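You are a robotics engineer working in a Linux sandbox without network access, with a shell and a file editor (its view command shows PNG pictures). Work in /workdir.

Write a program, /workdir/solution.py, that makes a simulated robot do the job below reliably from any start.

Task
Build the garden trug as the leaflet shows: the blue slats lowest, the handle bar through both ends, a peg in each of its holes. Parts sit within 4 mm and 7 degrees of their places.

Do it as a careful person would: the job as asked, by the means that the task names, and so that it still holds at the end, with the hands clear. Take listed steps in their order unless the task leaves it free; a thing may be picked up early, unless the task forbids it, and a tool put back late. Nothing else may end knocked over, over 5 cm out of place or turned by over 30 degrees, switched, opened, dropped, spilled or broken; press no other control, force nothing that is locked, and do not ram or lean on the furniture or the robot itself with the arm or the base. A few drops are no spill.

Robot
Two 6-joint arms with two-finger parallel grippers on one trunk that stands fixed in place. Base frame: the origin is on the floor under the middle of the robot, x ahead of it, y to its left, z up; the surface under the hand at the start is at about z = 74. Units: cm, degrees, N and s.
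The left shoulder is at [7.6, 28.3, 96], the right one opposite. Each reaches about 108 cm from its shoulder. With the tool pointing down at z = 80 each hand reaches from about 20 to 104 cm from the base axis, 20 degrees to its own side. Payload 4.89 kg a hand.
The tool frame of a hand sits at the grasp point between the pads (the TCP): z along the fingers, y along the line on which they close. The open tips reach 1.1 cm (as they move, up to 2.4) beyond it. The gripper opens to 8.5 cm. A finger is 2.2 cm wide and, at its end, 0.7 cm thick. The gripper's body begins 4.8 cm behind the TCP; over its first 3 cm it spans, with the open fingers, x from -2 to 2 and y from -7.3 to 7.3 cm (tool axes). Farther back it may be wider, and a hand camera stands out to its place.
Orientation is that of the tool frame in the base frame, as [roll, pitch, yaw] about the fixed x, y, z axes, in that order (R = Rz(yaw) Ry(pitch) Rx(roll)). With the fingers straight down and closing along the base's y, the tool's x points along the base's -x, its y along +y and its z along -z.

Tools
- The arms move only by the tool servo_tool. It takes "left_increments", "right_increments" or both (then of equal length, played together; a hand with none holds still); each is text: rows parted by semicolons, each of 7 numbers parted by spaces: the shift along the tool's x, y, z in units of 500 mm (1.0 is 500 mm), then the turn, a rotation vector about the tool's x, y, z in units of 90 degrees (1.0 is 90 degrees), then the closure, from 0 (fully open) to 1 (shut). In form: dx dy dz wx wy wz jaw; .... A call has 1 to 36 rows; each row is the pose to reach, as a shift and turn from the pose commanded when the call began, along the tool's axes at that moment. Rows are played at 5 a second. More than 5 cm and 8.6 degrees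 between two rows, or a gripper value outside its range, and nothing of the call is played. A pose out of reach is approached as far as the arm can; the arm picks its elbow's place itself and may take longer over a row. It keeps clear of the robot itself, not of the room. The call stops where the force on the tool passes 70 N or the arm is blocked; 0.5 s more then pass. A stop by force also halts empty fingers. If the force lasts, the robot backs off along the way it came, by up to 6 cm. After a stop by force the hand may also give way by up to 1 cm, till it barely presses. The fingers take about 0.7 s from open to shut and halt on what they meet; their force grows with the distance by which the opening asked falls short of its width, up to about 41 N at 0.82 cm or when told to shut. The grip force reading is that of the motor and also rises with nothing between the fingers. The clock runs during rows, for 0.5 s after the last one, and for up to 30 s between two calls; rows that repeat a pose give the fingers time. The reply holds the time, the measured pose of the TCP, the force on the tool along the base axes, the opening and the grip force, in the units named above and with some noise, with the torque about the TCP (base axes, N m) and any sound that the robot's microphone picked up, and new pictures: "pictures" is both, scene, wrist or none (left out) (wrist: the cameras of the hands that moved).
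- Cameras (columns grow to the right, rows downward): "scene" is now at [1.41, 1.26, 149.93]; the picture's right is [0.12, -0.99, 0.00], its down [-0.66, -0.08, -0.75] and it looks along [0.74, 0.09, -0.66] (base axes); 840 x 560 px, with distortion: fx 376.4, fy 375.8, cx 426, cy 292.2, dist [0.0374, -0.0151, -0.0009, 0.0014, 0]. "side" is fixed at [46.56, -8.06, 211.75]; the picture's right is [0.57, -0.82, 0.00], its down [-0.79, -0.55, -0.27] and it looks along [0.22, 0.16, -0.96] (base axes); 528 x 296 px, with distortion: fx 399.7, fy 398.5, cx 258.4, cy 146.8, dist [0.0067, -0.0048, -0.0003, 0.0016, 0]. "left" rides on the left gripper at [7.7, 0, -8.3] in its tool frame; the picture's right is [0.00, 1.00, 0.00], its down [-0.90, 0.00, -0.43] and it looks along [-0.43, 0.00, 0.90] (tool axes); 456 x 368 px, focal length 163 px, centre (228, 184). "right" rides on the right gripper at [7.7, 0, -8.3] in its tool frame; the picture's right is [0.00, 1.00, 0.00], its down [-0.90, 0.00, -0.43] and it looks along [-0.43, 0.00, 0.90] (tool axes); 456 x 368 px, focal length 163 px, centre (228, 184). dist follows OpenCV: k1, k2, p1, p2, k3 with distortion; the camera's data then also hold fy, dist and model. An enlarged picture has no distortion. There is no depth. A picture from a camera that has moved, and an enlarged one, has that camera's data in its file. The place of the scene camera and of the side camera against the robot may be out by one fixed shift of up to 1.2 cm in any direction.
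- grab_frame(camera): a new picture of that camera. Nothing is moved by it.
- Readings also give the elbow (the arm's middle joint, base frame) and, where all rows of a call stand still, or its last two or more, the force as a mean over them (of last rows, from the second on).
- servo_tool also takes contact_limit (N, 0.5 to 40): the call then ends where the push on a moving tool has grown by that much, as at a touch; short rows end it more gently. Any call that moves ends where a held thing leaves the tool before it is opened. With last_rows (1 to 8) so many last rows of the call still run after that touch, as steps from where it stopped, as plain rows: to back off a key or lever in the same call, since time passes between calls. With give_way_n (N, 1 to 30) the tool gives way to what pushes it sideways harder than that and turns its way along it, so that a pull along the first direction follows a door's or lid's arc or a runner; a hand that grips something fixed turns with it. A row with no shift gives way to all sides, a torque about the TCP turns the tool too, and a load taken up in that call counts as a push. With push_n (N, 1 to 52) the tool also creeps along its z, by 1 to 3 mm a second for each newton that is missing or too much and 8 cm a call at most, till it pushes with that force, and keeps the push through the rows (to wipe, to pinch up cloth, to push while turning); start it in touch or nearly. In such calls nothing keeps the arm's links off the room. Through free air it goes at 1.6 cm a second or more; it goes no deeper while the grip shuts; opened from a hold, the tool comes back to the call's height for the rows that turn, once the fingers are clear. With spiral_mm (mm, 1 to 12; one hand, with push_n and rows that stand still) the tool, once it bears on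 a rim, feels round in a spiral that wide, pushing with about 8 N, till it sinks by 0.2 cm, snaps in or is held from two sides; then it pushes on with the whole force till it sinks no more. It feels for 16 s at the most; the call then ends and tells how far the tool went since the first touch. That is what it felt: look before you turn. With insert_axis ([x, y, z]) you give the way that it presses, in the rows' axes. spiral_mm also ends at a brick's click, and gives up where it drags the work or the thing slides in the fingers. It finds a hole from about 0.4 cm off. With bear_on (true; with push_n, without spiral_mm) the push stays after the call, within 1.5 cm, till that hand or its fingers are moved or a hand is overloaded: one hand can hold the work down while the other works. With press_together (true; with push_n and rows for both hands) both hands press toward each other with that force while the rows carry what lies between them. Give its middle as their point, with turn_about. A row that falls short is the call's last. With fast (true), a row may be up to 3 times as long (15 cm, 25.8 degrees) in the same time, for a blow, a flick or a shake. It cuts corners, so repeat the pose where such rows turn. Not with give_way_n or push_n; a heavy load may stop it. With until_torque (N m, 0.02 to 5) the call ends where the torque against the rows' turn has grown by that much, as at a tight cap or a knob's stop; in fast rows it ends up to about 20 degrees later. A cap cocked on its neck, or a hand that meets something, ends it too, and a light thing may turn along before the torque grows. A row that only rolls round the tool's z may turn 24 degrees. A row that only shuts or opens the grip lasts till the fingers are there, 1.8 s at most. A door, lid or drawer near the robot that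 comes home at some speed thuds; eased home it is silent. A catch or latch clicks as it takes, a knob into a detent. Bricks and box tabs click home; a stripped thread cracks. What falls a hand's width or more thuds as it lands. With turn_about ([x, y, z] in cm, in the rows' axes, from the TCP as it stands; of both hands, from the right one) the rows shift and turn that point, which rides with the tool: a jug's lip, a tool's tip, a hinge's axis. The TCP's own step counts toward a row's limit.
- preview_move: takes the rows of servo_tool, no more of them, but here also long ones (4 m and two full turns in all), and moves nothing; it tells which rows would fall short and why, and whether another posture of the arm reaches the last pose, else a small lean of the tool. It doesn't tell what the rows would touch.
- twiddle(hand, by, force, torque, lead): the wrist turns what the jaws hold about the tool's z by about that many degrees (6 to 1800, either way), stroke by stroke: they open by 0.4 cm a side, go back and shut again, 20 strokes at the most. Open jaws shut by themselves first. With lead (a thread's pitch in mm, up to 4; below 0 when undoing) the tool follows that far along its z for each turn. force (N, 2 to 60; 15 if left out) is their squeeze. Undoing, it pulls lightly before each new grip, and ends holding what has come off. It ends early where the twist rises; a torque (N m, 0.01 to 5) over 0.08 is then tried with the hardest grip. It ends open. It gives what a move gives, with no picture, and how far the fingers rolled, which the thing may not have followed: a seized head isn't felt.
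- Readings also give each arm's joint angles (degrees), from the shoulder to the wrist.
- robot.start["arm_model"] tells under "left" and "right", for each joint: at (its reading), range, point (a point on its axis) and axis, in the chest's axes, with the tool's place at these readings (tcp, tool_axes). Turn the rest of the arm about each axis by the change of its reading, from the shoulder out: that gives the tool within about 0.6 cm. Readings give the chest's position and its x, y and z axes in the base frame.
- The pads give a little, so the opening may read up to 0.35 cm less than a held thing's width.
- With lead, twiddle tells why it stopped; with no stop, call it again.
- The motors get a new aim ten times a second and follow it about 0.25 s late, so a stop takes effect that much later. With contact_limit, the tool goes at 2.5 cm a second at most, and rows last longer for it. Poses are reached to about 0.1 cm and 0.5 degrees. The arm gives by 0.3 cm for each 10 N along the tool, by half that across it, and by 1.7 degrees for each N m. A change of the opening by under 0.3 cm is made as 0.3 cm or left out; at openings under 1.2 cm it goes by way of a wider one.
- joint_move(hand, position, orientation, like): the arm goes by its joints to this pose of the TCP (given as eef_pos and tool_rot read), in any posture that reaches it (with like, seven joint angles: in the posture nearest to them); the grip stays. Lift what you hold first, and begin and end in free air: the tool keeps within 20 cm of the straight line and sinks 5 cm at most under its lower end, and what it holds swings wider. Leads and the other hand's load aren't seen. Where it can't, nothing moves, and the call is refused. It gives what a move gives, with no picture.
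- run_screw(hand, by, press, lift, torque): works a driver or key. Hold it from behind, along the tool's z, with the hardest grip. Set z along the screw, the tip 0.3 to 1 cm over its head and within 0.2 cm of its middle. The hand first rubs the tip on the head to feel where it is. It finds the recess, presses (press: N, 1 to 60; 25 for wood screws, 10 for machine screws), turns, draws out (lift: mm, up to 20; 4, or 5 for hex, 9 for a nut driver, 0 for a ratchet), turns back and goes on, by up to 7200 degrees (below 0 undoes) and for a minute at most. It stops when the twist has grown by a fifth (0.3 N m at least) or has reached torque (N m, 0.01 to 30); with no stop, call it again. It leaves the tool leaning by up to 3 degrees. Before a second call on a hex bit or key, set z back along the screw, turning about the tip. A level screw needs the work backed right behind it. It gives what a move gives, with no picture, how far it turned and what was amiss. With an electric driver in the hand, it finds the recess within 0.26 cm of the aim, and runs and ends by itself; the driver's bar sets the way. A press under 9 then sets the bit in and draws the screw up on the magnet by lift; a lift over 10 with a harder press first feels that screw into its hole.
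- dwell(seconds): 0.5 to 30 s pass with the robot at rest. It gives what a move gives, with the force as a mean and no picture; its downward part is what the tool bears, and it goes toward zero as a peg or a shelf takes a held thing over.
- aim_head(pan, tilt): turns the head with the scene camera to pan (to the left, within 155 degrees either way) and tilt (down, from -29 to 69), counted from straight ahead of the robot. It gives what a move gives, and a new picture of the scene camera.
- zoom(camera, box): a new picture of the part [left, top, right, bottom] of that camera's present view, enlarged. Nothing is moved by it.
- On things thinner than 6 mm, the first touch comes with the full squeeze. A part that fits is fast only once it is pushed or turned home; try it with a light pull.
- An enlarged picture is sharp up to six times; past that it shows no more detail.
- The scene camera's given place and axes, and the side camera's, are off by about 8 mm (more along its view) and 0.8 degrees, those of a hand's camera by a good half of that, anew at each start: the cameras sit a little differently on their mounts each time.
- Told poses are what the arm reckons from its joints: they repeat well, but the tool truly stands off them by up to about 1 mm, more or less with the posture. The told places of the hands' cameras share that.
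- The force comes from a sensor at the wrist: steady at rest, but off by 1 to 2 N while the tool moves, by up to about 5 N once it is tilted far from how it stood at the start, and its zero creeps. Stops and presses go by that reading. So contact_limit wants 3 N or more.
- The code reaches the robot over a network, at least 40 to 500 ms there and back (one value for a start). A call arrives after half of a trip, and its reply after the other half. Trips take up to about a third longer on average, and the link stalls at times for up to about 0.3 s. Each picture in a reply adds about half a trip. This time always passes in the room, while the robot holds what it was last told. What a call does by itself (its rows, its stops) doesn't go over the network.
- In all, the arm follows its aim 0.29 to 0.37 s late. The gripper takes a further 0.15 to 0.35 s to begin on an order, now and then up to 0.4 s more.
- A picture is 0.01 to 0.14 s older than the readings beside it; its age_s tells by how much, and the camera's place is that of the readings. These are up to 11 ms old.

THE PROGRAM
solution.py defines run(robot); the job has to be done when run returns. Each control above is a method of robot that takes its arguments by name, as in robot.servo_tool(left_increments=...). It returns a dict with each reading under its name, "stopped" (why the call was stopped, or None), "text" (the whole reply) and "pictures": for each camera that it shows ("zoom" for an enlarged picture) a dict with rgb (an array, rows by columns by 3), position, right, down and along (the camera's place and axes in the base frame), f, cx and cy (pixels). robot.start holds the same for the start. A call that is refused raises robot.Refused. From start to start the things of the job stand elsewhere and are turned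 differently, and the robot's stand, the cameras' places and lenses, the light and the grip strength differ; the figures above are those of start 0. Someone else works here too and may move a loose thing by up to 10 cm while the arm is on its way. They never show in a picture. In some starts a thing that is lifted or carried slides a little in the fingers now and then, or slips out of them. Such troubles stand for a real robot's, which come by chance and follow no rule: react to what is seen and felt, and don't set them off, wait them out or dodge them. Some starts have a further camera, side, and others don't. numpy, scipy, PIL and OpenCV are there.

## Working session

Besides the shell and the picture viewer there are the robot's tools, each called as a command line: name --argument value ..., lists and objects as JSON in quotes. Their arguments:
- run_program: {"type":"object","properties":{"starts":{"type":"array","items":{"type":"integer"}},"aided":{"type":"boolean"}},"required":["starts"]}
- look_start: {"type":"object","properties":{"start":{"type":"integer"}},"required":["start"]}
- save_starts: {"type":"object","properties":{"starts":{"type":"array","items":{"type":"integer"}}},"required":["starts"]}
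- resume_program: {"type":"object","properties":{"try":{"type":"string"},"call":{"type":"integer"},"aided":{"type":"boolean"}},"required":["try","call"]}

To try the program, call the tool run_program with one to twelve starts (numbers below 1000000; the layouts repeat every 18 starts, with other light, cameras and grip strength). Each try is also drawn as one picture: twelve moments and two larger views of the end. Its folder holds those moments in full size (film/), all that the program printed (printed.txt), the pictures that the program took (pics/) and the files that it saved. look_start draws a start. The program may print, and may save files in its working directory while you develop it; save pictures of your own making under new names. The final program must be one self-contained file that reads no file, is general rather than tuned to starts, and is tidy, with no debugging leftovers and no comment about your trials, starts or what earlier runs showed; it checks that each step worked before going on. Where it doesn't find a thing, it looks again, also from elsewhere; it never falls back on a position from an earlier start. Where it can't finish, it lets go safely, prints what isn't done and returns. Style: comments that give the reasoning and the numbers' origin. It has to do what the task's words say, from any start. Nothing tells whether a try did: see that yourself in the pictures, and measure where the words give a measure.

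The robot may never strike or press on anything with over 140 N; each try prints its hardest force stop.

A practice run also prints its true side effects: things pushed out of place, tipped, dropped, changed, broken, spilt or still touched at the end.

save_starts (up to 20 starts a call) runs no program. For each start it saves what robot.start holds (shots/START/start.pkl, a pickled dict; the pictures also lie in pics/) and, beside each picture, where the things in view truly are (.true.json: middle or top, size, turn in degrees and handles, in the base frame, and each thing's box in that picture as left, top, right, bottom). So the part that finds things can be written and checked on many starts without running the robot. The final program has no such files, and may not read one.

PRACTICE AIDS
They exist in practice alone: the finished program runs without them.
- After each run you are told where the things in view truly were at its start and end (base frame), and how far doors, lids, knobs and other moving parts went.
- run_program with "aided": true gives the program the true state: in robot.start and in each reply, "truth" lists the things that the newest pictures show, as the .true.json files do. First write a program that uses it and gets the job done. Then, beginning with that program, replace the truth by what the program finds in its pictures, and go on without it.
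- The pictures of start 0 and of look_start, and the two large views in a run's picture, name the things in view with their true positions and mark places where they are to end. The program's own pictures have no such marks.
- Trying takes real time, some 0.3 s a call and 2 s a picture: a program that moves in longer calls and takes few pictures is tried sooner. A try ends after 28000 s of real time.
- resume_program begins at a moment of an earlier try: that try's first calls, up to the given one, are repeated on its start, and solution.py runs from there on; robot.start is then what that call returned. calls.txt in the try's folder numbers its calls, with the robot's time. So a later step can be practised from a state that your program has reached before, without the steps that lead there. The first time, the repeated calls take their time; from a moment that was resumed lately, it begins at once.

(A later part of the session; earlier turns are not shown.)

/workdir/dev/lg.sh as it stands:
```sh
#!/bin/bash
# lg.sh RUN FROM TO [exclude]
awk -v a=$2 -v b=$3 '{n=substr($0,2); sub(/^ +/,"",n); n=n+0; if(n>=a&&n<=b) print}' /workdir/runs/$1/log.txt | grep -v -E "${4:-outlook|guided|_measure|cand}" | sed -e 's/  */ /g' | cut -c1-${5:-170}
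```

```bash
cd /workdir; dev/lg.sh 028_start118 0 460 "outlook|guided|_measure|cand|measured|best_fit|route" 330 | grep -v "fit o" | head -90
```

```text
[ 2 138s] leaflet [98.91 20.94 74.08] rpy[ -0. 0.1 -97.4] [105.71 20.05 87.31]
[ 23 196s] calibrated [('scene', array([-0.09, 1.49, -1.31, -0.13, 0.34, 0.14])), ('left', array([ 0.09, -0.27, 0.15, -0.12, -0.13, 0. ])), ('right', array([-0.1 , -0.21, 0.35, -0.5 , -0.72, 0.05]))] level 74.006
[ 25 202s] leaflet [96.4 19.73 74.08] rpy[ -0. 0. -97.1] [103.2 18.87 87.31]
[ 31 202s] plan blue slat [89.72 13.57 76.5 ] -> [86.68 9.71 77.1 ] 7.63 left fit [4. 0. 1.99] rpy[180. 0. 180.] direct cpu 1.0
[ 37 234s] lose blue slat [89.72 13.57 76.5 ] rpy[ -0. -0. -96.3]
[ 37 234s] >>> Trouble: the blue slat is not where it was.
[ 53 285s] RECOGNISE blue slat [89.72 13.57] False o018_recognise.jpg cpu 7.2
[ 65 331s] RECOGNISE blue slat [91.01 9.24] [92.5 13.74 74.5 ] rpy[89. 0.4 83.3] o020_recognise.jpg cpu 4.7
[ 65 331s] plan blue slat [ 79.85 -17.71 76.46] -> [86.69 9.72 77.1 ] 8.64 left fit [-1.18 0. 2.22] rpy[180. -20. 180.] direct cpu 3.2
[ 65 331s] plan blue slat [92.5 13.74 74.5 ] -> [86.69 9.72 77.1 ] 29.65 left pass [ 9.74 -2.07 0. ] rpy[ 90. 0. -168.] INDIRECT cpu 0.3
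[ 75 370s] took left 0.88 [0.7 0. 0.8]
[ 95 403s] SEATED blue slat [ 0.01 0.04 0.09 -0.65 -0.1 0.05]
[ 99 412s] plan blue slat [92.52 13.65 74.5 ] -> [77.32 8.75 77.13] 21.02 left pass [ 9.74 -2.07 0. ] rpy[ 90. 0. -168.] INDIRECT cpu 0.2
[106 426s] STOP servo_tool stopped in row 6 (left hand): the force on the tool changed by as much as was asked; the commanded pose now lies on the row's line, as far along as the tool got [('left', [0.3, 0.7, 0.2], 4.49), ('right', [2.0, 0.1, -0.1], 8.53)]
[108 429s] lose blue slat [92.48 13.61 74.5 ] rpy[-91. 0.4 83.2]
[108 429s] >>> Trouble: the fingers met something on the way down to the blue slat.
[123 474s] RECOGNISE blue slat [92.48 13.61] [92.5 13.6 74.84] rpy[100.8 0.6 83. ] o031_recognise.jpg cpu 3.6
[123 474s] plan blue slat [92.5 13.6 74.84] -> [77.32 8.75 77.13] inf cpu 0.1
[123 474s] plan blue slat [92.1 13.9 74.84] -> [77.32 8.75 77.13] 32.30 left shift [ 9.3 1.62 -0.31] rpy[-79.2 0. 180. ] INDIRECT cpu 0.1
[123 474s] PUSH blue slat [92.5 13.6 74.84] rpy[100.8 0.6 83. ] ('left', '[92.68 13.6 78.57] rpy[180. 20. 180.]', array([92.28, 13.9 , 78.57])) cpu 0.2
[130 493s] pressed [92.83 13.89 77.52] rpy[-179.9 20.2 179.8] [ 1.5 -3.2 5.2] "time: 492.7\nleft_eef_pos: [92.83, 13.89, 77.52]\nleft_tool_rot: [-179.9, 20.2, 179.8]\nleft_wrist_force: [1.5, -3.2, 5.2]\nleft_moment: [0.14, -0.04, 0.07]\nleft_width: 0.0\nleft_finger_force: 19.6\nleft_joint angles: [10.4, 63.6, 0.0, 53.8, 137.4, 9
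[131 495s] lose blue slat [92.12 14.01 74.83] rpy[100.8 0.6 83.1]
[146 539s] RECOGNISE blue slat [92.12 14.01] [92.13 13.86 74.92] rpy[103.7 0.1 83.7] o035_recognise.jpg cpu 6.2
[146 539s] plan blue slat [92.13 13.86 74.92] -> [77.32 8.75 77.13] inf cpu 0.1
[146 539s] plan blue slat [92.4 16.35 74.92] -> [77.32 8.75 77.13] 25.41 left shift [ 9.3 1.45 -0.36] rpy[ -76.3 0. -180. ] INDIRECT cpu 0.1
[146 539s] PUSH blue slat [92.13 13.86 74.92] rpy[103.7 0.1 83.7] ('left', '[92.31 13.86 78.65] rpy[180. 20. 180.]', array([92.58, 16.35, 78.65])) cpu 0.3
[151 553s] lack blue 0.114 [92.02 13.8 74.95]
[153 561s] pressed [93.1 16.19 77.52] rpy[-179.8 20.2 -179.8] [ 0.6 -3.6 5.3] "time: 561.1\nleft_eef_pos: [93.1, 16.19, 77.52]\nleft_tool_rot: [-179.8, 20.2, -179.8]\nleft_wrist_force: [0.6, -3.6, 5.3]\nleft_moment: [0.16, 0.05, 0.09]\nleft_width: 0.0\nleft_finger_force: 19.3\nleft_joint angles: [8.8, 62.9, 0.0, 55.3, 138.2, 92.
[154 564s] lose blue slat [92.29 16.28 74.95] rpy[103.7 0.1 83.7]
[169 609s] RECOGNISE blue slat [92.29 16.28] [92.55 16.4 74.49] rpy[88.5 0.1 83.3] o039_recognise.jpg cpu 7.6
[169 609s] plan blue slat [92.55 16.4 74.49] -> [77.3 8.75 77.12] 15.54 left pass [ 9.3 -1.89 0. ] rpy[ 90. 0. 180.] INDIRECT cpu 0.2
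[176 629s] STOP servo_tool stopped in row 6 (left hand): the force on the tool changed by as much as was asked; the commanded pose now lies on the row's line, as far along as the tool got [('left', [0.3, 0.3, -0.8], 5.61), ('right', [0.7, 0.2, 0.4], 8.53)]
[178 633s] lose blue slat [92.46 16.4 74.48] rpy[-91.5 0.1 83.4]
[178 633s] >>> Trouble: the fingers met something on the way down to the blue slat.
[193 679s] RECOGNISE blue slat [92.46 16.4 ] [92.5 16.44 74.58] rpy[-91.6 0.6 83.4] o043_recognise.jpg cpu 9.7
[193 679s] plan blue slat [92.5 16.44 74.58] -> [77.31 8.76 77.12] 20.73 left pass [ 7. -1.89 0. ] rpy[ 90. 0. 180.] INDIRECT cpu 0.5
[200 700s] STOP servo_tool stopped in row 6 (left hand): the force on the tool changed by as much as was asked; the commanded pose now lies on the row's line, as far along as the tool got [('left', [0.4, 0.1, -0.1], 5.61), ('right', [0.5, 0.1, 0.6], 8.53)]
[202 704s] lose blue slat [92.45 16.39 74.57] rpy[-91.6 0.6 83.3]
[202 704s] >>> Trouble: the fingers met something on the way down to the blue slat.
[217 750s] RECOGNISE blue slat [92.45 16.39] [92.49 16.41 74.53] rpy[-90.5 0.2 83.5] o047_recognise.jpg cpu 9.0
[217 750s] plan blue slat [92.49 16.41 74.53] -> [77.32 8.75 77.12] 21.28 left pass [ 9.3 -1.89 0. ] rpy[ 90. 0. 180.] INDIRECT cpu 0.4
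[217 750s] plan blue slat [92.55 16.91 74.53] -> [77.32 8.75 77.12] 21.23 left pass [ 9.3 -1.89 0. ] rpy[ 90. 0. 180.] INDIRECT cpu 0.4
[217 750s] PUSH blue slat [92.49 16.41 74.53] rpy[-90.5 0.2 83.5] ('left', '[92.66 16.46 78.26] rpy[-180. 20. -165.]', array([92.72, 16.96, 78.26])) cpu 0.5
[224 776s] pressed [93.04 16.88 77.54] rpy[-180. 20.4 -164.9] [ 0.5 -3.1 4.5] "time: 776.1\nleft_eef_pos: [93.04, 16.88, 77.54]\nleft_tool_rot: [-180.0, 20.4, -164.9]\nleft_wrist_force: [0.5, -3.1, 4.5]\nleft_moment: [0.09, 0.02, 0.05]\nleft_width: 0.0\nleft_finger_force: 18.9\nleft_joint angles: [9.8, 63.6, 0.0, 53.5, 135.7, 98
[225 779s] lose blue slat [92.56 16.93 74.5 ] rpy[-90.5 0.2 83.6]
[240 825s] RECOGNISE blue slat [92.56 16.93] [92.68 16.81 74.55] rpy[-91.3 0.5 83.4] o051_recognise.jpg cpu 4.1
[240 825s] plan blue slat [92.68 16.81 74.55] -> [77.33 8.75 77.12] 24.54 left pass [ 9.3 -1.89 0. ] rpy[ 90. 0. 180.] INDIRECT cpu 0.4
[247 841s] STOP servo_tool stopped in row 7 (left hand): the force on the tool changed by as much as was asked; the commanded pose now lies on the row's line, as far along as the tool got [('left', [0.5, -0.2, -0.3], 4.52), ('right', [0.5, -0.9, -0.1], 8.53)]
[249 845s] lose blue slat [92.6 16.8 74.52] rpy[-91.3 0.5 83.3]
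[249 845s] >>> Trouble: the fingers met something on the way down to the blue slat.
[264 890s] RECOGNISE blue slat [92.6 16.8] [92.6 16.85 74.61] rpy[-91.3 0.6 83.3] o055_recognise.jpg cpu 12.1
[264 890s] plan blue slat [92.6 16.85 74.61] -> [77.32 8.75 77.12] 27.23 left pass [ 7. -1.89 0. ] rpy[ 90. 0. 180.] INDIRECT cpu 0.5
[271 914s] STOP servo_tool stopped in row 6 (left hand): the force on the tool changed by as much as was asked; the commanded pose now lies on the row's line, as far along as the tool got [('left', [0.6, -0.1, -0.6], 5.61), ('right', [1.3, -1.1, 0.4], 8.53)]
[273 918s] lose blue slat [92.57 16.8 74.6 ] rpy[-91.3 0.6 83.2]
[273 918s] >>> Trouble: the fingers met something on the way down to the blue slat.
[288 962s] RECOGNISE blue slat [92.57 16.8 ] [92.6 16.83 74.54] rpy[-90.3 0.2 83.4] o059_recognise.jpg cpu 11.4
[288 962s] plan blue slat [92.6 16.83 74.54] -> [77.34 8.76 77.12] 27.82 left pass [ 9.3 -1.89 0. ] rpy[ 90. 0. 180.] INDIRECT cpu 0.4
[288 962s] plan blue slat [92.55 16.33 74.54] -> [77.34 8.76 77.12] 27.87 left pass [ 9.3 -1.89 0. ] rpy[ 90. 0. 180.] INDIRECT cpu 0.4
[288 962s] PUSH blue slat [92.6 16.83 74.54] rpy[-90.3 0.2 83.4] ('left', '[92.78 16.87 78.27] rpy[-180. 20. -165.]', array([92.72, 16.38, 78.27])) cpu 0.5
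[295 990s] pressed [93.23 16.7 77.53] rpy[ 179.7 20.3 -165.3] [0.5 1.3 4.8] "time: 990.5\nleft_eef_pos: [93.23, 16.7, 77.53]\nleft_tool_rot: [179.7, 20.3, -165.3]\nleft_wrist_force: [0.5, 1.3, 4.8]\nleft_moment: [0.13, 0.03, 0.03]\nleft_width: 0.0\nleft_finger_force: 19.1\nleft_joint angles: [10.0, 64.0, 0.0, 52.7, 135.1, 98.6, 
[296 993s] lose blue slat [92.58 16.35 74.5 ] rpy[-90.3 0.2 83.5]
[311 1038s] RECOGNISE blue slat [92.58 16.35] [92.8 16.4 74.54] rpy[-90.8 0.2 83.3] o063_recognise.jpg cpu 5.1
[311 1038s] plan blue slat [92.8 16.4 74.54] -> [77.29 8.74 77.12] 30.81 left pass [ 9.3 -1.89 0. ] rpy[ 90. 0. 180.] INDIRECT cpu 0.4
[318 1056s] STOP servo_tool stopped in row 7 (left hand): the force on the tool changed by as much as was asked; the commanded pose now lies on the row's line, as far along as the tool got [('left', [0.4, -0.4, 0.3], 4.56), ('right', [-0.1, 0.2, -0.5], 8.53)]
[320 1059s] lose blue slat [92.76 16.4 74.53] rpy[-90.8 0.2 83.3]
[320 1059s] >>> Trouble: the fingers met something on the way down to the blue slat.
[335 1099s] RECOGNISE blue slat [92.76 16.4 ] False o066_recognise.jpg cpu 5.1
[347 1143s] RECOGNISE blue slat [90.98 9.23] [92.85 16.46 74.48] rpy[-91.2 0.4 83.2] o068_recognise.jpg cpu 2.9
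[347 1143s] plan blue slat [92.85 16.46 74.48] -> [77.3 8.75 77.12] 37.34 left pass [ 7. -1.89 0. ] rpy[ 90. 0. 180.] INDIRECT cpu 0.3
[354 1158s] STOP servo_tool stopped in row 7 (left hand): the force on the tool changed by as much as was asked; the commanded pose now lies on the row's line, as far along as the tool got [('left', [0.4, -0.5, -0.3], 4.56), ('right', [0.5, 0.2, 0.0], 8.53)]
[356 1161s] lose blue slat [92.76 16.46 74.47] rpy[-91.2 0.4 83.2]
[356 1161s] >>> Trouble: the fingers met something on the way down to the blue slat.
[371 1200s] RECOGNISE blue slat [92.76 16.46] [92.74 16.3 74.94] rpy[101.8 1. 82.4] o072_recognise.jpg cpu 7.4
[371 1200s] plan blue slat [92.74 16.3 74.94] -> [77.32 8.75 77.12] 48.08 left shift [ 9.3 1.58 -0.33] rpy[-78.2 0. 180. ] INDIRECT cpu 0.1
[371 1200s] plan blue slat [92.55 16.77 74.94] -> [77.32 8.75 77.12] 47.13 left shift [ 9.3 1.58 -0.33] rpy[-78.2 0. 180. ] INDIRECT cpu 0.1
[371 1200s] PUSH blue slat [92.74 16.3 74.94] rpy[101.8 1. 82.4] ('left', '[92.91 16.35 78.67] rpy[-180. 20. -165.]', array([92.72, 16.81, 78.67])) cpu 0.3
[378 1223s] pressed [93.27 16.81 77.54] rpy[-179.7 20. -164.7] [ 1.1 -3.1 4.9] "time: 1223.3\nleft_eef_pos: [93.27, 16.81, 77.54]\nleft_tool_rot: [-179.7, 20.0, -164.7]\nleft_wrist_force: [1.1, -3.1, 4.9]\nleft_moment: [0.14, 0.05, 0.07]\nleft_width: 0.0\nleft_finger_force: 19.0\nleft_joint angles: [9.8, 64.0, 0.0, 52.6, 135.0, 
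[379 1226s] lose blue slat [92.56 17.03 74.91] rpy[101.8 1. 82.7]
[394 1271s] RECOGNISE blue slat [92.56 17.03] [92.73 16.85 74.52] rpy[92.3 0.6 83.3] o076_recognise.jpg cpu 4.7
[394 1271s] plan blue slat [92.73 16.85 74.52] -> [77.3 8.75 77.12] 37.95 left pass [ 9.3 -1.89 0. ] rpy[ 90. 0. 180.] INDIRECT cpu 0.2
[401 1288s] STOP servo_tool stopped in row 6 (left hand): the force on the tool changed by as much as was asked; the commanded pose now lies on the row's line, as far along as the tool got [('left', [0.6, -0.3, -0.3], 4.52), ('right', [0.9, 0.3, -0.2], 8.53)]
[403 1292s] lose blue slat [92.68 16.84 74.51] rpy[-87.7 0.6 83.1]
[403 1292s] >>> Trouble: the fingers met something on the way down to the blue slat.
[418 1330s] RECOGNISE blue slat [92.68 16.84] [92.7 16.82 74.54] rpy[-90.1 0.2 83.4] o080_recognise.jpg cpu 5.8
[418 1330s] plan blue slat [92.7 16.82 74.54] -> [77.31 8.75 77.12] 42.70 left pass [ 7. -1.89 0. ] rpy[ 90. 0. 180.] INDIRECT cpu 0.4
[425 1348s] STOP servo_tool stopped in row 7 (left hand): the force on the tool changed by as much as was asked; the commanded pose now lies on the row's line, as far along as the tool got [('left', [1.4, 0.0, 0.2], 4.52), ('right', [1.1, 0.0, -0.4], 8.53)]
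[427 1352s] lose blue slat [92.67 16.82 74.52] rpy[-90.1 0.2 83.4]
[427 1352s] >>> Trouble: the fingers met something on the way down to the blue slat.
[442 1397s] RECOGNISE blue slat [92.67 16.82] [92.68 16.82 74.57] rpy[-90.4 0.2 83.4] o084_recognise.jpg cpu 12.0
[442 1397s] plan blue slat [92.68 16.82 74.57] -> [77.33 8.75 77.12] 41.63 left pass [ 9.74 -2.07 0. ] rpy[ 90. 0. -168.] INDIRECT cpu 0.4
```

```bash
cd /workdir; grep -E "PUSH|pressed|leaflet" runs/029_start117/log.txt runs/030_start116/log.txt | cut -c1-900; dev/lg.sh 030_start116 30 110 "outlook|guided|_measure|cand|measured|best_fit" 200
```

```text
runs/029_start117/log.txt:[  2    98s] leaflet [110.48  12.8   74.01] rpy[  0.    0.  -99.3] [117.25  11.69  87.25]
runs/029_start117/log.txt:[ 26   179s] leaflet [108.07  12.21  73.89] rpy[  -0.     0.  -103.7] [114.72  10.58  87.12]
runs/029_start117/log.txt:[ 32   179s] PUSH frame [98.3  21.91 73.81] rpy[ 0.1  0.1 96.4] ('left', '[98.48 21.91 78.34] rpy[180.  20. 180.]', array([88.55, 20.79, 78.34])) cpu 0.1
runs/029_start117/log.txt:[ 36   214s] pressed [89.83 20.78 77.78] rpy[179.9  21.6 179.9] [10.2 -0.4 22.5] "time: 213.8\nleft_eef_pos: [89.83, 20.78, 77.78]\nleft_tool_rot: [179.9, 21.6, 179.9]\nleft_wrist_force: [10.2, -0.4, 22.5]\nleft_moment: [-0.08, -0.1, -0.06]\nleft_width: 0.0\nleft_finger_force: 32.0\nleft_joint angles: [5.9, 56.7, 0.0, 68.8, 146.9, 92.2, 5.4]\nleft_elbow: [41.3, 37.71, 119.29]\nright_eef_pos: [45.13, -48.11, 107.78]\nright_tool_rot: [-179.9, 0.2, 179.9]\nright_wrist_force: [-0.3, 0.4, 0.0]\nright_moment: [-0.04, -0.05, 0.01]\nright_width: 8.52\nright_finger_force: 0.0\nright_joint angles: [-28.6, -15.9, 0.0, 113.2, 97.4, 90.0, -28.5]\nright_elbow: [-3.9, -35.81, 136.9]\nleft joints allow a turn about the tool's z of: [180.0, -170.0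]\nchest position: [-0.02, -0.0, 96.0]\nchest axes: [[1.0, 0."
runs/030_start116/log.txt:[  2   178s] leaflet [95.51 13.08 74.01] rpy[  0.    0.  -88.5] [102.36  13.25  87.24]
runs/030_start116/log.txt:[ 26   266s] leaflet [91.09 13.06 74.11] rpy[ -0.    0.  -89.4] [97.95 13.13 87.34]
[ 32 266s] fit o024_confirm.jpg blue slat 0.68 d0.01 [73.71 11.56 76.52] rpy[ 0. 0. 65.6]
[ 32 266s] fit o025_confirm.jpg blue slat 0.69 d0.01 [73.72 11.56 76.52] rpy[ 0. 0. 65.6]
[ 32 266s] plan blue slat [73.72 11.56 76.52] -> [73.38 12.36 77.12] 21.62 left fit [-0. 0. 1.99] rpy[180. 0. 180.] INDIRECT cpu 3.6
[ 37 296s] fit o026_confirm.jpg blue slat 0.46 d0.18 [73.56 11.49 76.53] rpy[ -0. -0. -114.3]
[ 37 296s] fit o027_confirm.jpg blue slat 0.53 d0.19 [73.56 11.6 76.53] rpy[ -0. 0. -114.2]
[ 37 296s] lose blue slat [73.72 11.56 76.52] rpy[ -0. -0. -114.4]
[ 37 296s] >>> Trouble: the blue slat is not where it was.
[ 53 345s] fit o028_recognise.jpg blue slat 0.89 d0.11 [75.91 14.02 75.57] rpy[ 77.7 -3.5 -117.4]
[ 53 345s] RECOGNISE blue slat [73.72 11.56] [75.91 14.02 75.57] rpy[ 77.7 -3.5 -117.4] o029_recognise.jpg cpu 7.1
[ 53 345s] plan blue slat [75.91 14.02 75.57] -> [73.37 12.35 77.12] 12.69 left pass [ 3.5 -1.89 0. ] rpy[ 90. 0. 180.] INDIRECT cpu 0.9
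[ 58 362s] fit o030_confirm.jpg blue slat 0.94 d0.06 [75.92 14.01 75.53] rpy[-102.3 -3.5 -117.5]
[ 58 362s] fit o031_confirm.jpg blue slat 0.87 d0.08 [75.95 14.07 75.54] rpy[-102.3 -3.5 -117.5]
[ 61 370s] took left 3.81 [ 0.1 -0.2 -0.4]
[ 62 372s] >>> Trouble: the blue slat has turned in the left hand.
[ 62 372s] meeting None cpu 0.0
[ 62 372s] resting [53.96 -2.55 76.49] rpy[180. 0. -89.8] cpu 0.0
[ 62 372s] route left [[75.0, 11.0, 85.0], [75.0, 11.0, 90.0], [75.0, 11.0, 98.0], [61.0, 6.0, 98.0], [54.0, 6.0, 90.0], [46.0, 5.0, 80.0], [54.0, -3.0, 79.0]] cpu 5.5
[ 63 386s] lose blue slat [54.14 9.43 87.82] rpy[-101.6 -0.3 -102.8]
[ 64 388s] >>> Trouble: the blue slat slipped out of the left hand.
[ 79 426s] RECOGNISE blue slat [54.14 9.43] False o032_recognise.jpg cpu 5.2
[ 90 467s] fit o033_recognise.jpg blue slat 0.86 d0.10 [75.97 13.2 75.51] rpy[ 78.2 -3.4 -117. ]
[ 90 467s] RECOGNISE blue slat [77.76 13.25] [75.97 13.2 75.51] rpy[ 78.2 -3.4 -117. ] o034_recognise.jpg cpu 6.2
[ 90 467s] plan blue slat [75.97 13.2 75.51] -> [73.37 12.35 77.12] 13.07 left pass [ 3.5 -1.89 0. ] rpy[ 90. 0. 180.] INDIRECT cpu 0.7
[ 95 483s] fit o035_confirm.jpg blue slat 0.93 d0.05 [75.93 13.2 75.49] rpy[-101.8 -3.4 -117.1]
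[ 95 483s] fit o036_confirm.jpg blue slat 0.93 d0.05 [75.93 13.2 75.49] rpy[-101.8 -3.4 -117.1]
[ 98 491s] took left 3.81 [ 0.2 -0.4 0.1]
[101 496s] meeting None cpu 0.3
[101 496s] resting [54.01 -2.5 76.52] rpy[-180. 0. -89.8] cpu 0.0
[101 496s] route left [[75.0, 10.0, 90.0], [71.0, 12.0, 98.0], [66.0, 13.0, 98.0], [55.0, 10.0, 98.0], [51.0, 0.0, 84.0], [54.0, -3.0, 80.0]] cpu 4.4
[107 526s] lose blue slat [54.02 -5.98 74.59] rpy[-90.2 0. 90. ]
```

```bash
cd /workdir && ls && wc -l src/* && cat dev/build.sh && cat src/f_sight.py
```

```text
dev
pics
runs
shots
solution.py
src
start0
tmp
   340 src/a_geometry.py
   159 src/b_body.py
   453 src/c_vision.py
   156 src/d_arms.py
   217 src/e_room.py
   353 src/f_sight.py
   390 src/g_plan.py
   385 src/h_job.py
  2453 total
#!/bin/bash
# usage: build.sh [extra files]  -> lib.py (library only) and solution.py
cd /workdir; cat src/[a-z]_*.py > dev/lib.py; cat dev/lib.py "$@" > solution.py


# --------------------------------------------------------------------------------------------
# Finding the things
# --------------------------------------------------------------------------------------------

# How far one shot may be off once its camera is calibrated: the arm's own error is up to 1 mm.
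SLACK = (0.04, 0.04, 0.04, 0.06, 0.06, 0.06)
# How far a held part may be off, in the tool's axes: flat pads let it slide and turn only in
# their plane.
HELD = (0.4, 0.04, 0.4, 0.4, 3.0, 0.3)
# How far a part may be off that has been measured from all sides, or has been put in its seat.
STEADY = (0.2, 0.2, 0.2, 1.5, 1.5, 1.5)
SLAT_IN_RACK = RACK_FLOOR + SLAT_HALF[2]
# The table's height as the task gives it; the calibration measures it.
TABLE_LEVEL = 74.0
# A model that lies right finds nine tenths of its edge points in a picture; one that has locked
# on to the wrong edges, a board's thickness off, finds two thirds at best.
GOOD_FIT, FAIR_FIT = 0.85, 0.65


def most_lack(thing):
    """How much of a thing's colour may be missing: a peg's thin shank blurs into its background."""
    return 0.4 if thing.shape is PEG else 0.15


class Part(Thing):
    """A part of the trug. In the frame it keeps its seat, a pose against the frame. While it is
    lost it has no pose; its clue is then the last one that it had."""

    def __init__(self, name, shape):
        super().__init__(name, shape, None)
        self.seat, self.clue = None, None


class Sight:
    """Keeps the room's things where the cameras show them to be."""

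    def __init__(self, rig, room):
        self.rig, self.room = rig, room
        self.frame = Thing("frame", FRAME, None)
        self.leaflet = Thing("leaflet", LEAFLET, None)
        self.block = Thing("block", BLOCK, None)
        self.parts = [Part(name, shape) for name, shape in (
            ("blue slat", BLUE_SLAT), ("blue slat", BLUE_SLAT), ("bar", BAR),
            ("plain slat", PLAIN_SLAT), ("plain slat", PLAIN_SLAT), ("peg", PEG), ("peg", PEG))]

    def search(self, thing, views, above=-10.0):
        return Search(thing.shape, views, self.room.besides(thing), self.room.table, above)

    def enter(self, thing, T):
        thing.pose = T
        self.room.things = self.room.besides(thing) + [thing]

    def forget(self, *things):
        self.room.things = self.room.besides(*things)
        for thing in things:
            thing.pose = None

    def lose(self, part):
        part.clue, part.seat = part.pose, None
        self.forget(part)

    def follow_frame(self):
        for part in self.parts:
            if part.seat is not None:
                part.pose = self.frame.pose @ part.seat

    def best_fit(self, thing, starts, views, doubt, handle=None, enough=GOOD_FIT,
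                 reaches=(0.5, 0.4, 0.3, 0.18, 0.1)):
        """Fit the thing from one start after another, till one fits well enough; keep the best."""
        best = (-1.0, None)
        for start in starts:
            thing.pose = start
            unknowns = [loose(thing, doubt, handle)]
            share = fit(views, [thing], unknowns, self.room.things, reaches)[thing]
            best = max(best, (share, thing.pose), key=lambda entry: entry[0])
            if share > enough:
                break
        thing.pose = best[1]
        return best[0]

    @staticmethod
    def slack(views):
        return [Unknown(shot, "error", SLACK, expected=np.eye(4))
                for shot in dict.fromkeys(view.shot for view in views)]

    # ---- the first look round

    def first_look(self):
        """Find everything that the head's camera shows, and calibrate the cameras on the way."""
        self.forget(self.frame, self.block, *self.parts)
        found = self.search(self.frame, [self.scan()]).sweep(0, range(0, 180, 5))
        if not found or found[0][0] < 0.35:
            raise Trouble("the frame is not to be seen")
        self.enter(self.frame, found[0][1])
        self.calibrate()
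        self.scan()
        self.enter(self.frame, self.frame.pose)
        self.take_stock()

    def scan(self):
        """Start afresh with the table and the leaflet. Returns the view that shows them."""
        rig, room = self.rig, self.room
        level = room.level if room.table else TABLE_LEVEL
        rig.aim_head(np.array([80.0, 10.0, level + 4]))
        view = rig.look(None, box((50, 110), AREA[2:], (level, level + 26)), 0)
        view.learn_tint(level)
        room.table, room.things = view.table_top(level), []
        sheet = Thing("sheet", SHEET, None)
        found = self.search(sheet, [view]).sweep(0, range(-140, -39, 5))
        if found and found[0][0] > 0.5:
            sheet.pose = found[0][1]
            fit([view], [sheet], [loose(sheet)], [], (1.0, 0.6, 0.3))
            self.enter(self.leaflet, sheet.pose)
        return view

    def calibrate(self):
        """Learn how the three cameras sit, with the frame as the gauge.

        A wrong mount makes the frame seem to move as the hand turns, so each hand looks from
        four attitudes that differ as much as its reach allows.
        """
        rig, room, frame = self.rig, self.room, self.frame
        sightings = []
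        for arm in rig.arms:
            attitudes = []

            def novelty(direction, distance, T):
                spread = min((2 * np.sqrt(max(0.0, 3 - np.sum(T[:3, :3] * A))) for A in attitudes),
                             default=-direction[2])
                slant = norm(direction[:2]) if attitudes else 0.0
                return min(spread, 2.2) + slant / 2 - abs(distance - 29) / 15

            for _ in range(4):
                if not room.outlook(arm, frame.corners, room.besides(frame), novelty, margin=3.0):
                    break
                attitudes.append(arm.pose[:3, :3])
                if arm.camera.tint is None:
                    rig.look(arm, frame.corners, 99).learn_tint(room.level)
                sightings.append(self.sight_frame(rig.look(arm, frame.corners, 3.0)))
            room.park()
        sightings.append(self.sight_frame(rig.look(None, frame.corners, 4.0)))
        views, first = [view for view, _ in sightings], sightings[0][1]
        frame.pose = shift(*first[:2, 3], room.level) @ turn("z", heading(first))
        for view, seen in sightings:
            view.shot.error = inv(view.shot.pose) @ frame.pose @ inv(seen) @ view.shot.pose
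        cameras = dict.fromkeys(view.shot.camera for view in views)
        unknowns = [loose(frame, (3, 3, 0.4, 0.05, 0.05, 5)),
                    *(Unknown(camera, "error", (1, 1, 1, 0.8, 0.8, 0.8), expected=np.eye(4))
                      for camera in cameras), *self.slack(views)]
        share = fit(views, [frame], unknowns, room.things, (0.18, 0.18, 0.18, 0.1))[frame]
        # If the frame was moved meanwhile, no mounts can bring the shots into agreement.
        if share < FAIR_FIT or max(norm(view.shot.error[:3, 3]) for view in views) > 0.3:
            for camera in cameras:
                camera.error = np.eye(4)
            raise Trouble("the cameras do not agree on where the frame stands")
        rig.shots = {}
        room.table.pose = shift(z=frame.pose[2, 3])

    def sight_frame(self, view):
        """The view, and where the frame seems to be in it."""
        frame, believed = self.frame, self.frame.pose
        rough = self.search(frame, [view]).climb(believed, (2, 2, 0.5, 0, 0, 3), rounds=8)[1]
        # A wall's two faces are easily mixed up, so further starts lie that far round the first.
        jolts = [np.zeros(6), *np.random.default_rng(0).normal(size=(30, 6)) * (1, 1, 1, 0, 0, 2)]
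        doubt = (1, 1, 1, 0.7, 0.7, 3)
        self.best_fit(frame, (rough @ twist(jolt) for jolt in jolts), [view], doubt,
                      reaches=(1.0, 0.7, 0.5, 0.3, 0.3, 0.18))
        # So wide a search may end on shadows or on things nearby; a narrow one does not.
        rough = shift(*frame.middle) @ turn("z", heading(frame.pose)) @ shift(*-FRAME.middle)
        share = self.best_fit(frame, (rough @ twist(0.3 * jolt) for jolt in jolts), [view], doubt,
                              enough=0.93, reaches=(0.3, 0.3, 0.18, 0.18))
        seen, frame.pose = frame.pose, believed
        if share < FAIR_FIT:
            raise Trouble("the frame is not where it was")
        return view, seen

    def overview(self):
        """Three enlarged views of the head's camera that cover the work area."""
        level, (x, y) = self.room.level, self.frame.pose[:2, 3]
        return [self.rig.look(None, box((x - 28, x + 20), (y + a, y + b), (level, level + 10)), 0)
                for a, b in ((-55, -8), (-24, 24), (8, 55))]

    def take_stock(self):
        """Find the things as they are laid out: slats in racks, the rest square on the table."""
        views = self.overview()
        self.check_frame(views)
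        # The height of a thing's origin, and the step in which headings are tried.
        layouts = {PEG: (PEG_HALF, 180), BAR: (BAR_SIDE, 3), BLOCK: (0, 10)}
        for thing in (*self.parts, self.block):
            racked = thing.shape not in layouts
            height, step = (SLAT_IN_RACK, 4) if racked else layouts[thing.shape]
            search = self.search(thing, views, RACK_TOP + 0.2 if racked else -10.0)
            rack = Thing("rack", RACK, None)
            for score, T in search.sweep(height, range(0, 180, step)):
                if score < (0.3 if thing.shape is PEG else 0.55):
                    break
                self.enter(thing, T)
                if racked:
                    self.enter(rack, raised(T, -SLAT_IN_RACK))
                # A racked slat shows so few edges that it fits well even a thickness off.
                starts = (T @ turn("z", yaw) @ shift(y=aside) for yaw in (0, -2.5, 2.5)
                          for aside in (0, -0.45, 0.45, -0.9, 0.9))
                if self.best_fit(thing, starts, views, RESTING, enough=0.96) > FAIR_FIT:
                    rack.pose = raised(thing.pose, -SLAT_IN_RACK)
                    break
                self.forget(thing, rack)

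    # ---- keeping track

    def confirm(self, thing, views, doubt=RESTING):
        """Refine the pose of a thing at rest. False if it is not there, None if it is hidden."""
        believed, others = thing.pose, self.room.besides(thing)
        probes = put(believed, thing.shape.probes)
        if max(view.shows(probes, others).mean() for view in views) < 0.3:
            return None
        # A wide search finds a thing that has shifted, but may lock on to a neighbouring edge.
        fits = []
        for reaches in ((0.18, 0.18, 0.1), (0.5, 0.3, 0.18, 0.1)):
            thing.pose = believed
            unknowns = [loose(thing, doubt), *self.slack(views)]
            fits.append((fit(views, [thing], unknowns, others, reaches)[thing], thing.pose))
        share, thing.pose = max(fits, key=lambda entry: entry[0])
        # A long part that was moved along itself still has most of its edges in place, but
        # one end of the model then sticks out.
        if share > FAIR_FIT and self.search(thing, views).lack(thing.pose) < most_lack(thing):
            return True
        thing.pose = believed
        return False

    def find_in_hand(self, arm, views):
        """Find a held part, which may have slid down or swung between the pads."""
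        part, pads, believed = arm.load, arm.pads, arm.load.pose

        def starts():
            yield believed
            search = self.search(part, views)
            for angle in (3, 15):
                spread = (0.4, 0, 0.8, 0, angle, 0)
                yield search.climb(raised(believed, -0.5), spread, pads, rounds=7, count=400)[1]
            for drop, angle in itertools.product((0.6, 1.2, 1.8, 0), (0, -4, 4)):
                yield raised(pads @ turn("y", angle) @ inv(pads) @ believed, -drop)

        if self.best_fit(part, starts(), views, HELD, pads) < 0.5:
            part.pose = believed
            raise Trouble(f"the {part.name} does not show in the hand")
        arm.hold(part)

    def check_frame(self, views):
        """Make sure of the frame. If it has been moved, find it again, with the parts in it."""
        frame, believed = self.frame, self.frame.pose
        if self.confirm(frame, views) is False:
            inside = [part for part in self.parts if part.seat is not None]
            whole = Shape(FRAME.pieces + [put(part.seat, piece) for part in inside
                                          for piece in part.shape.pieces], "parts", grain=1.2)
            (x, y), yaw, views = believed[:2, 3], round(heading(believed)), self.overview()
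            search = Search(whole, views, self.room.besides(frame, *inside), self.room.table)
            for _, frame.pose in search.sweep(0, range(yaw - 40, yaw + 41, 5),
                                              (x - 16, x + 16, y - 16, y + 16)):
                self.follow_frame()
                if fit(views, [frame], [loose(frame)], self.room.things)[frame] > FAIR_FIT:
                    break
            else:
                frame.pose = believed
                self.follow_frame()
                raise Trouble("the frame is not to be seen")
        self.follow_frame()
        return differ(FRAME, frame.pose, believed) < 1.0

    def review(self):
        """With the arms parked, check the frame and the parts that still lie about."""
        views = self.overview()
        self.check_frame(views)
        for part in self.parts:
            if part.pose is not None and part.seat is None and self.confirm(part, views) is False:
                self.lose(part)

    # ---- looking for what is lost

    def survey(self, spot):
        """Views of a spot from the head and from two places of each hand, all far apart."""
        rig, room = self.rig, self.room
        near, wide = (box((-half, half), (-half, half), (0, 3)) + (*spot[:2], room.level)
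                      for half in (8, 18))
        views = [rig.look(None, wide)]
        gazes = [unit(near.mean(0) - views[0].shot.pose[:3, 3])]

        def novelty(direction, distance, T):
            return 2 * min(norm(direction - gaze) for gaze in gazes) - abs(distance - 29) / 20

        for arm in rig.arms:
            for _ in range(2):
                if room.outlook(arm, near, room.things, novelty, margin=3.0):
                    views.append(rig.look(arm, wide))
                    gazes.append(arm.pose[:3, 2])
            room.park()
        return views

    def recognise(self, part, views, spot, hints):
        """Look in the views for a part in any attitude, round the spot and at the hinted poses."""
        search = self.search(part, views)
        model = Thing(part.name, CREASED.get(part.shape, part.shape), None)

        def fitted(thing, starts, doubt, reaches=(0.7, 0.5, 0.3, 0.3, 0.18, 0.1)):
            return self.best_fit(thing, starts, views, doubt, None, 0.9, reaches), thing.pose

        found = sorted((fitted(model, [T], FREE) for cloud in search.clouds(spot)
                        for score, T in search.poses_in(cloud)[:4] if score > 0),
                       key=lambda entry: -entry[0])
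        # A fit that is nearly right may have caught on a wrong edge, and is jolted off it.
        jolts = list(itertools.product((0, -14, 14, -24, 24), (0, -0.3)))
        found += [fitted(model, (raised(T @ turn("x", roll), z) for roll, z in jolts), FREE,
                         (0.24, 0.24, 0.18, 0.1)) for share, T in found[:2] if share > 0.45]
        # Of two that fit about equally, a hinted pose is the likelier. But an empty seat has
        # many of the edges that its part would have, so a hint has to fit well.
        options = [(share, T, FAIR_FIT, 0.0) for share, T in found]
        options += [(*fitted(part, [T], STEADY), GOOD_FIT - 0.05, 0.1) for T in hints]
        best = (0.0, None)
        for share, part.pose, least, bonus in options:
            # A part rests on something, and does not pass through anything.
            gap = min(part.gap(thing, 1.0) for thing in (self.room.table, *self.room.things))
            if gap > -0.5 and share > (least if gap < 0.3 else GOOD_FIT):
                lack, score = search.lack(part.pose), search.scores(part.pose[None])[0]
                merit = share - lack + score / 2 + bonus
                if lack < most_lack(part) and merit > best[0]:
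                    best = (merit, part.pose)
        part.pose = None
        if best[1] is not None:
            self.enter(part, best[1])
            fit(views, [part], [loose(part, STEADY)], self.room.things, (0.18, 0.1))

    def hunt(self, part, hints=()):
        """Look for a lost part with all cameras: first where it was last, then behind the
        frame, which hides much from the head, then all over the table."""
        x, y = self.frame.pose[:2, 3]
        spots = [(x + a, y + b) for a, b in ((9, 0), (5, -28), (5, 28), (-16, -14), (-16, 18))]
        if part.clue is not None:
            spots, hints = [part.clue[:2, 3], *spots], [part.clue, *hints]
        if part.shape is PLAIN_SLAT:
            # Flat on the trug's floor, it does not stand out by its colour.
            flat = shift(z=FLOOR + SLAT_HALF[1]) @ turn("x", 90)
            hints = [*hints, *(self.frame.pose @ shift(y=y) @ flat for y in (-1.2, -0.4, 0.4, 1.2))]
        for spot in spots:
            self.recognise(part, self.survey(spot), spot, hints)
            if part.pose is not None and norm(part.middle[:2] - spot) > 14:
                # At the edge of the views it shows too poorly to be sure of it.
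                spot, seen = part.middle[:2], part.pose
                self.forget(part)
                self.recognise(part, self.survey(spot), spot, [seen])
            if part.pose is not None:
                break
        part.clue = None
```

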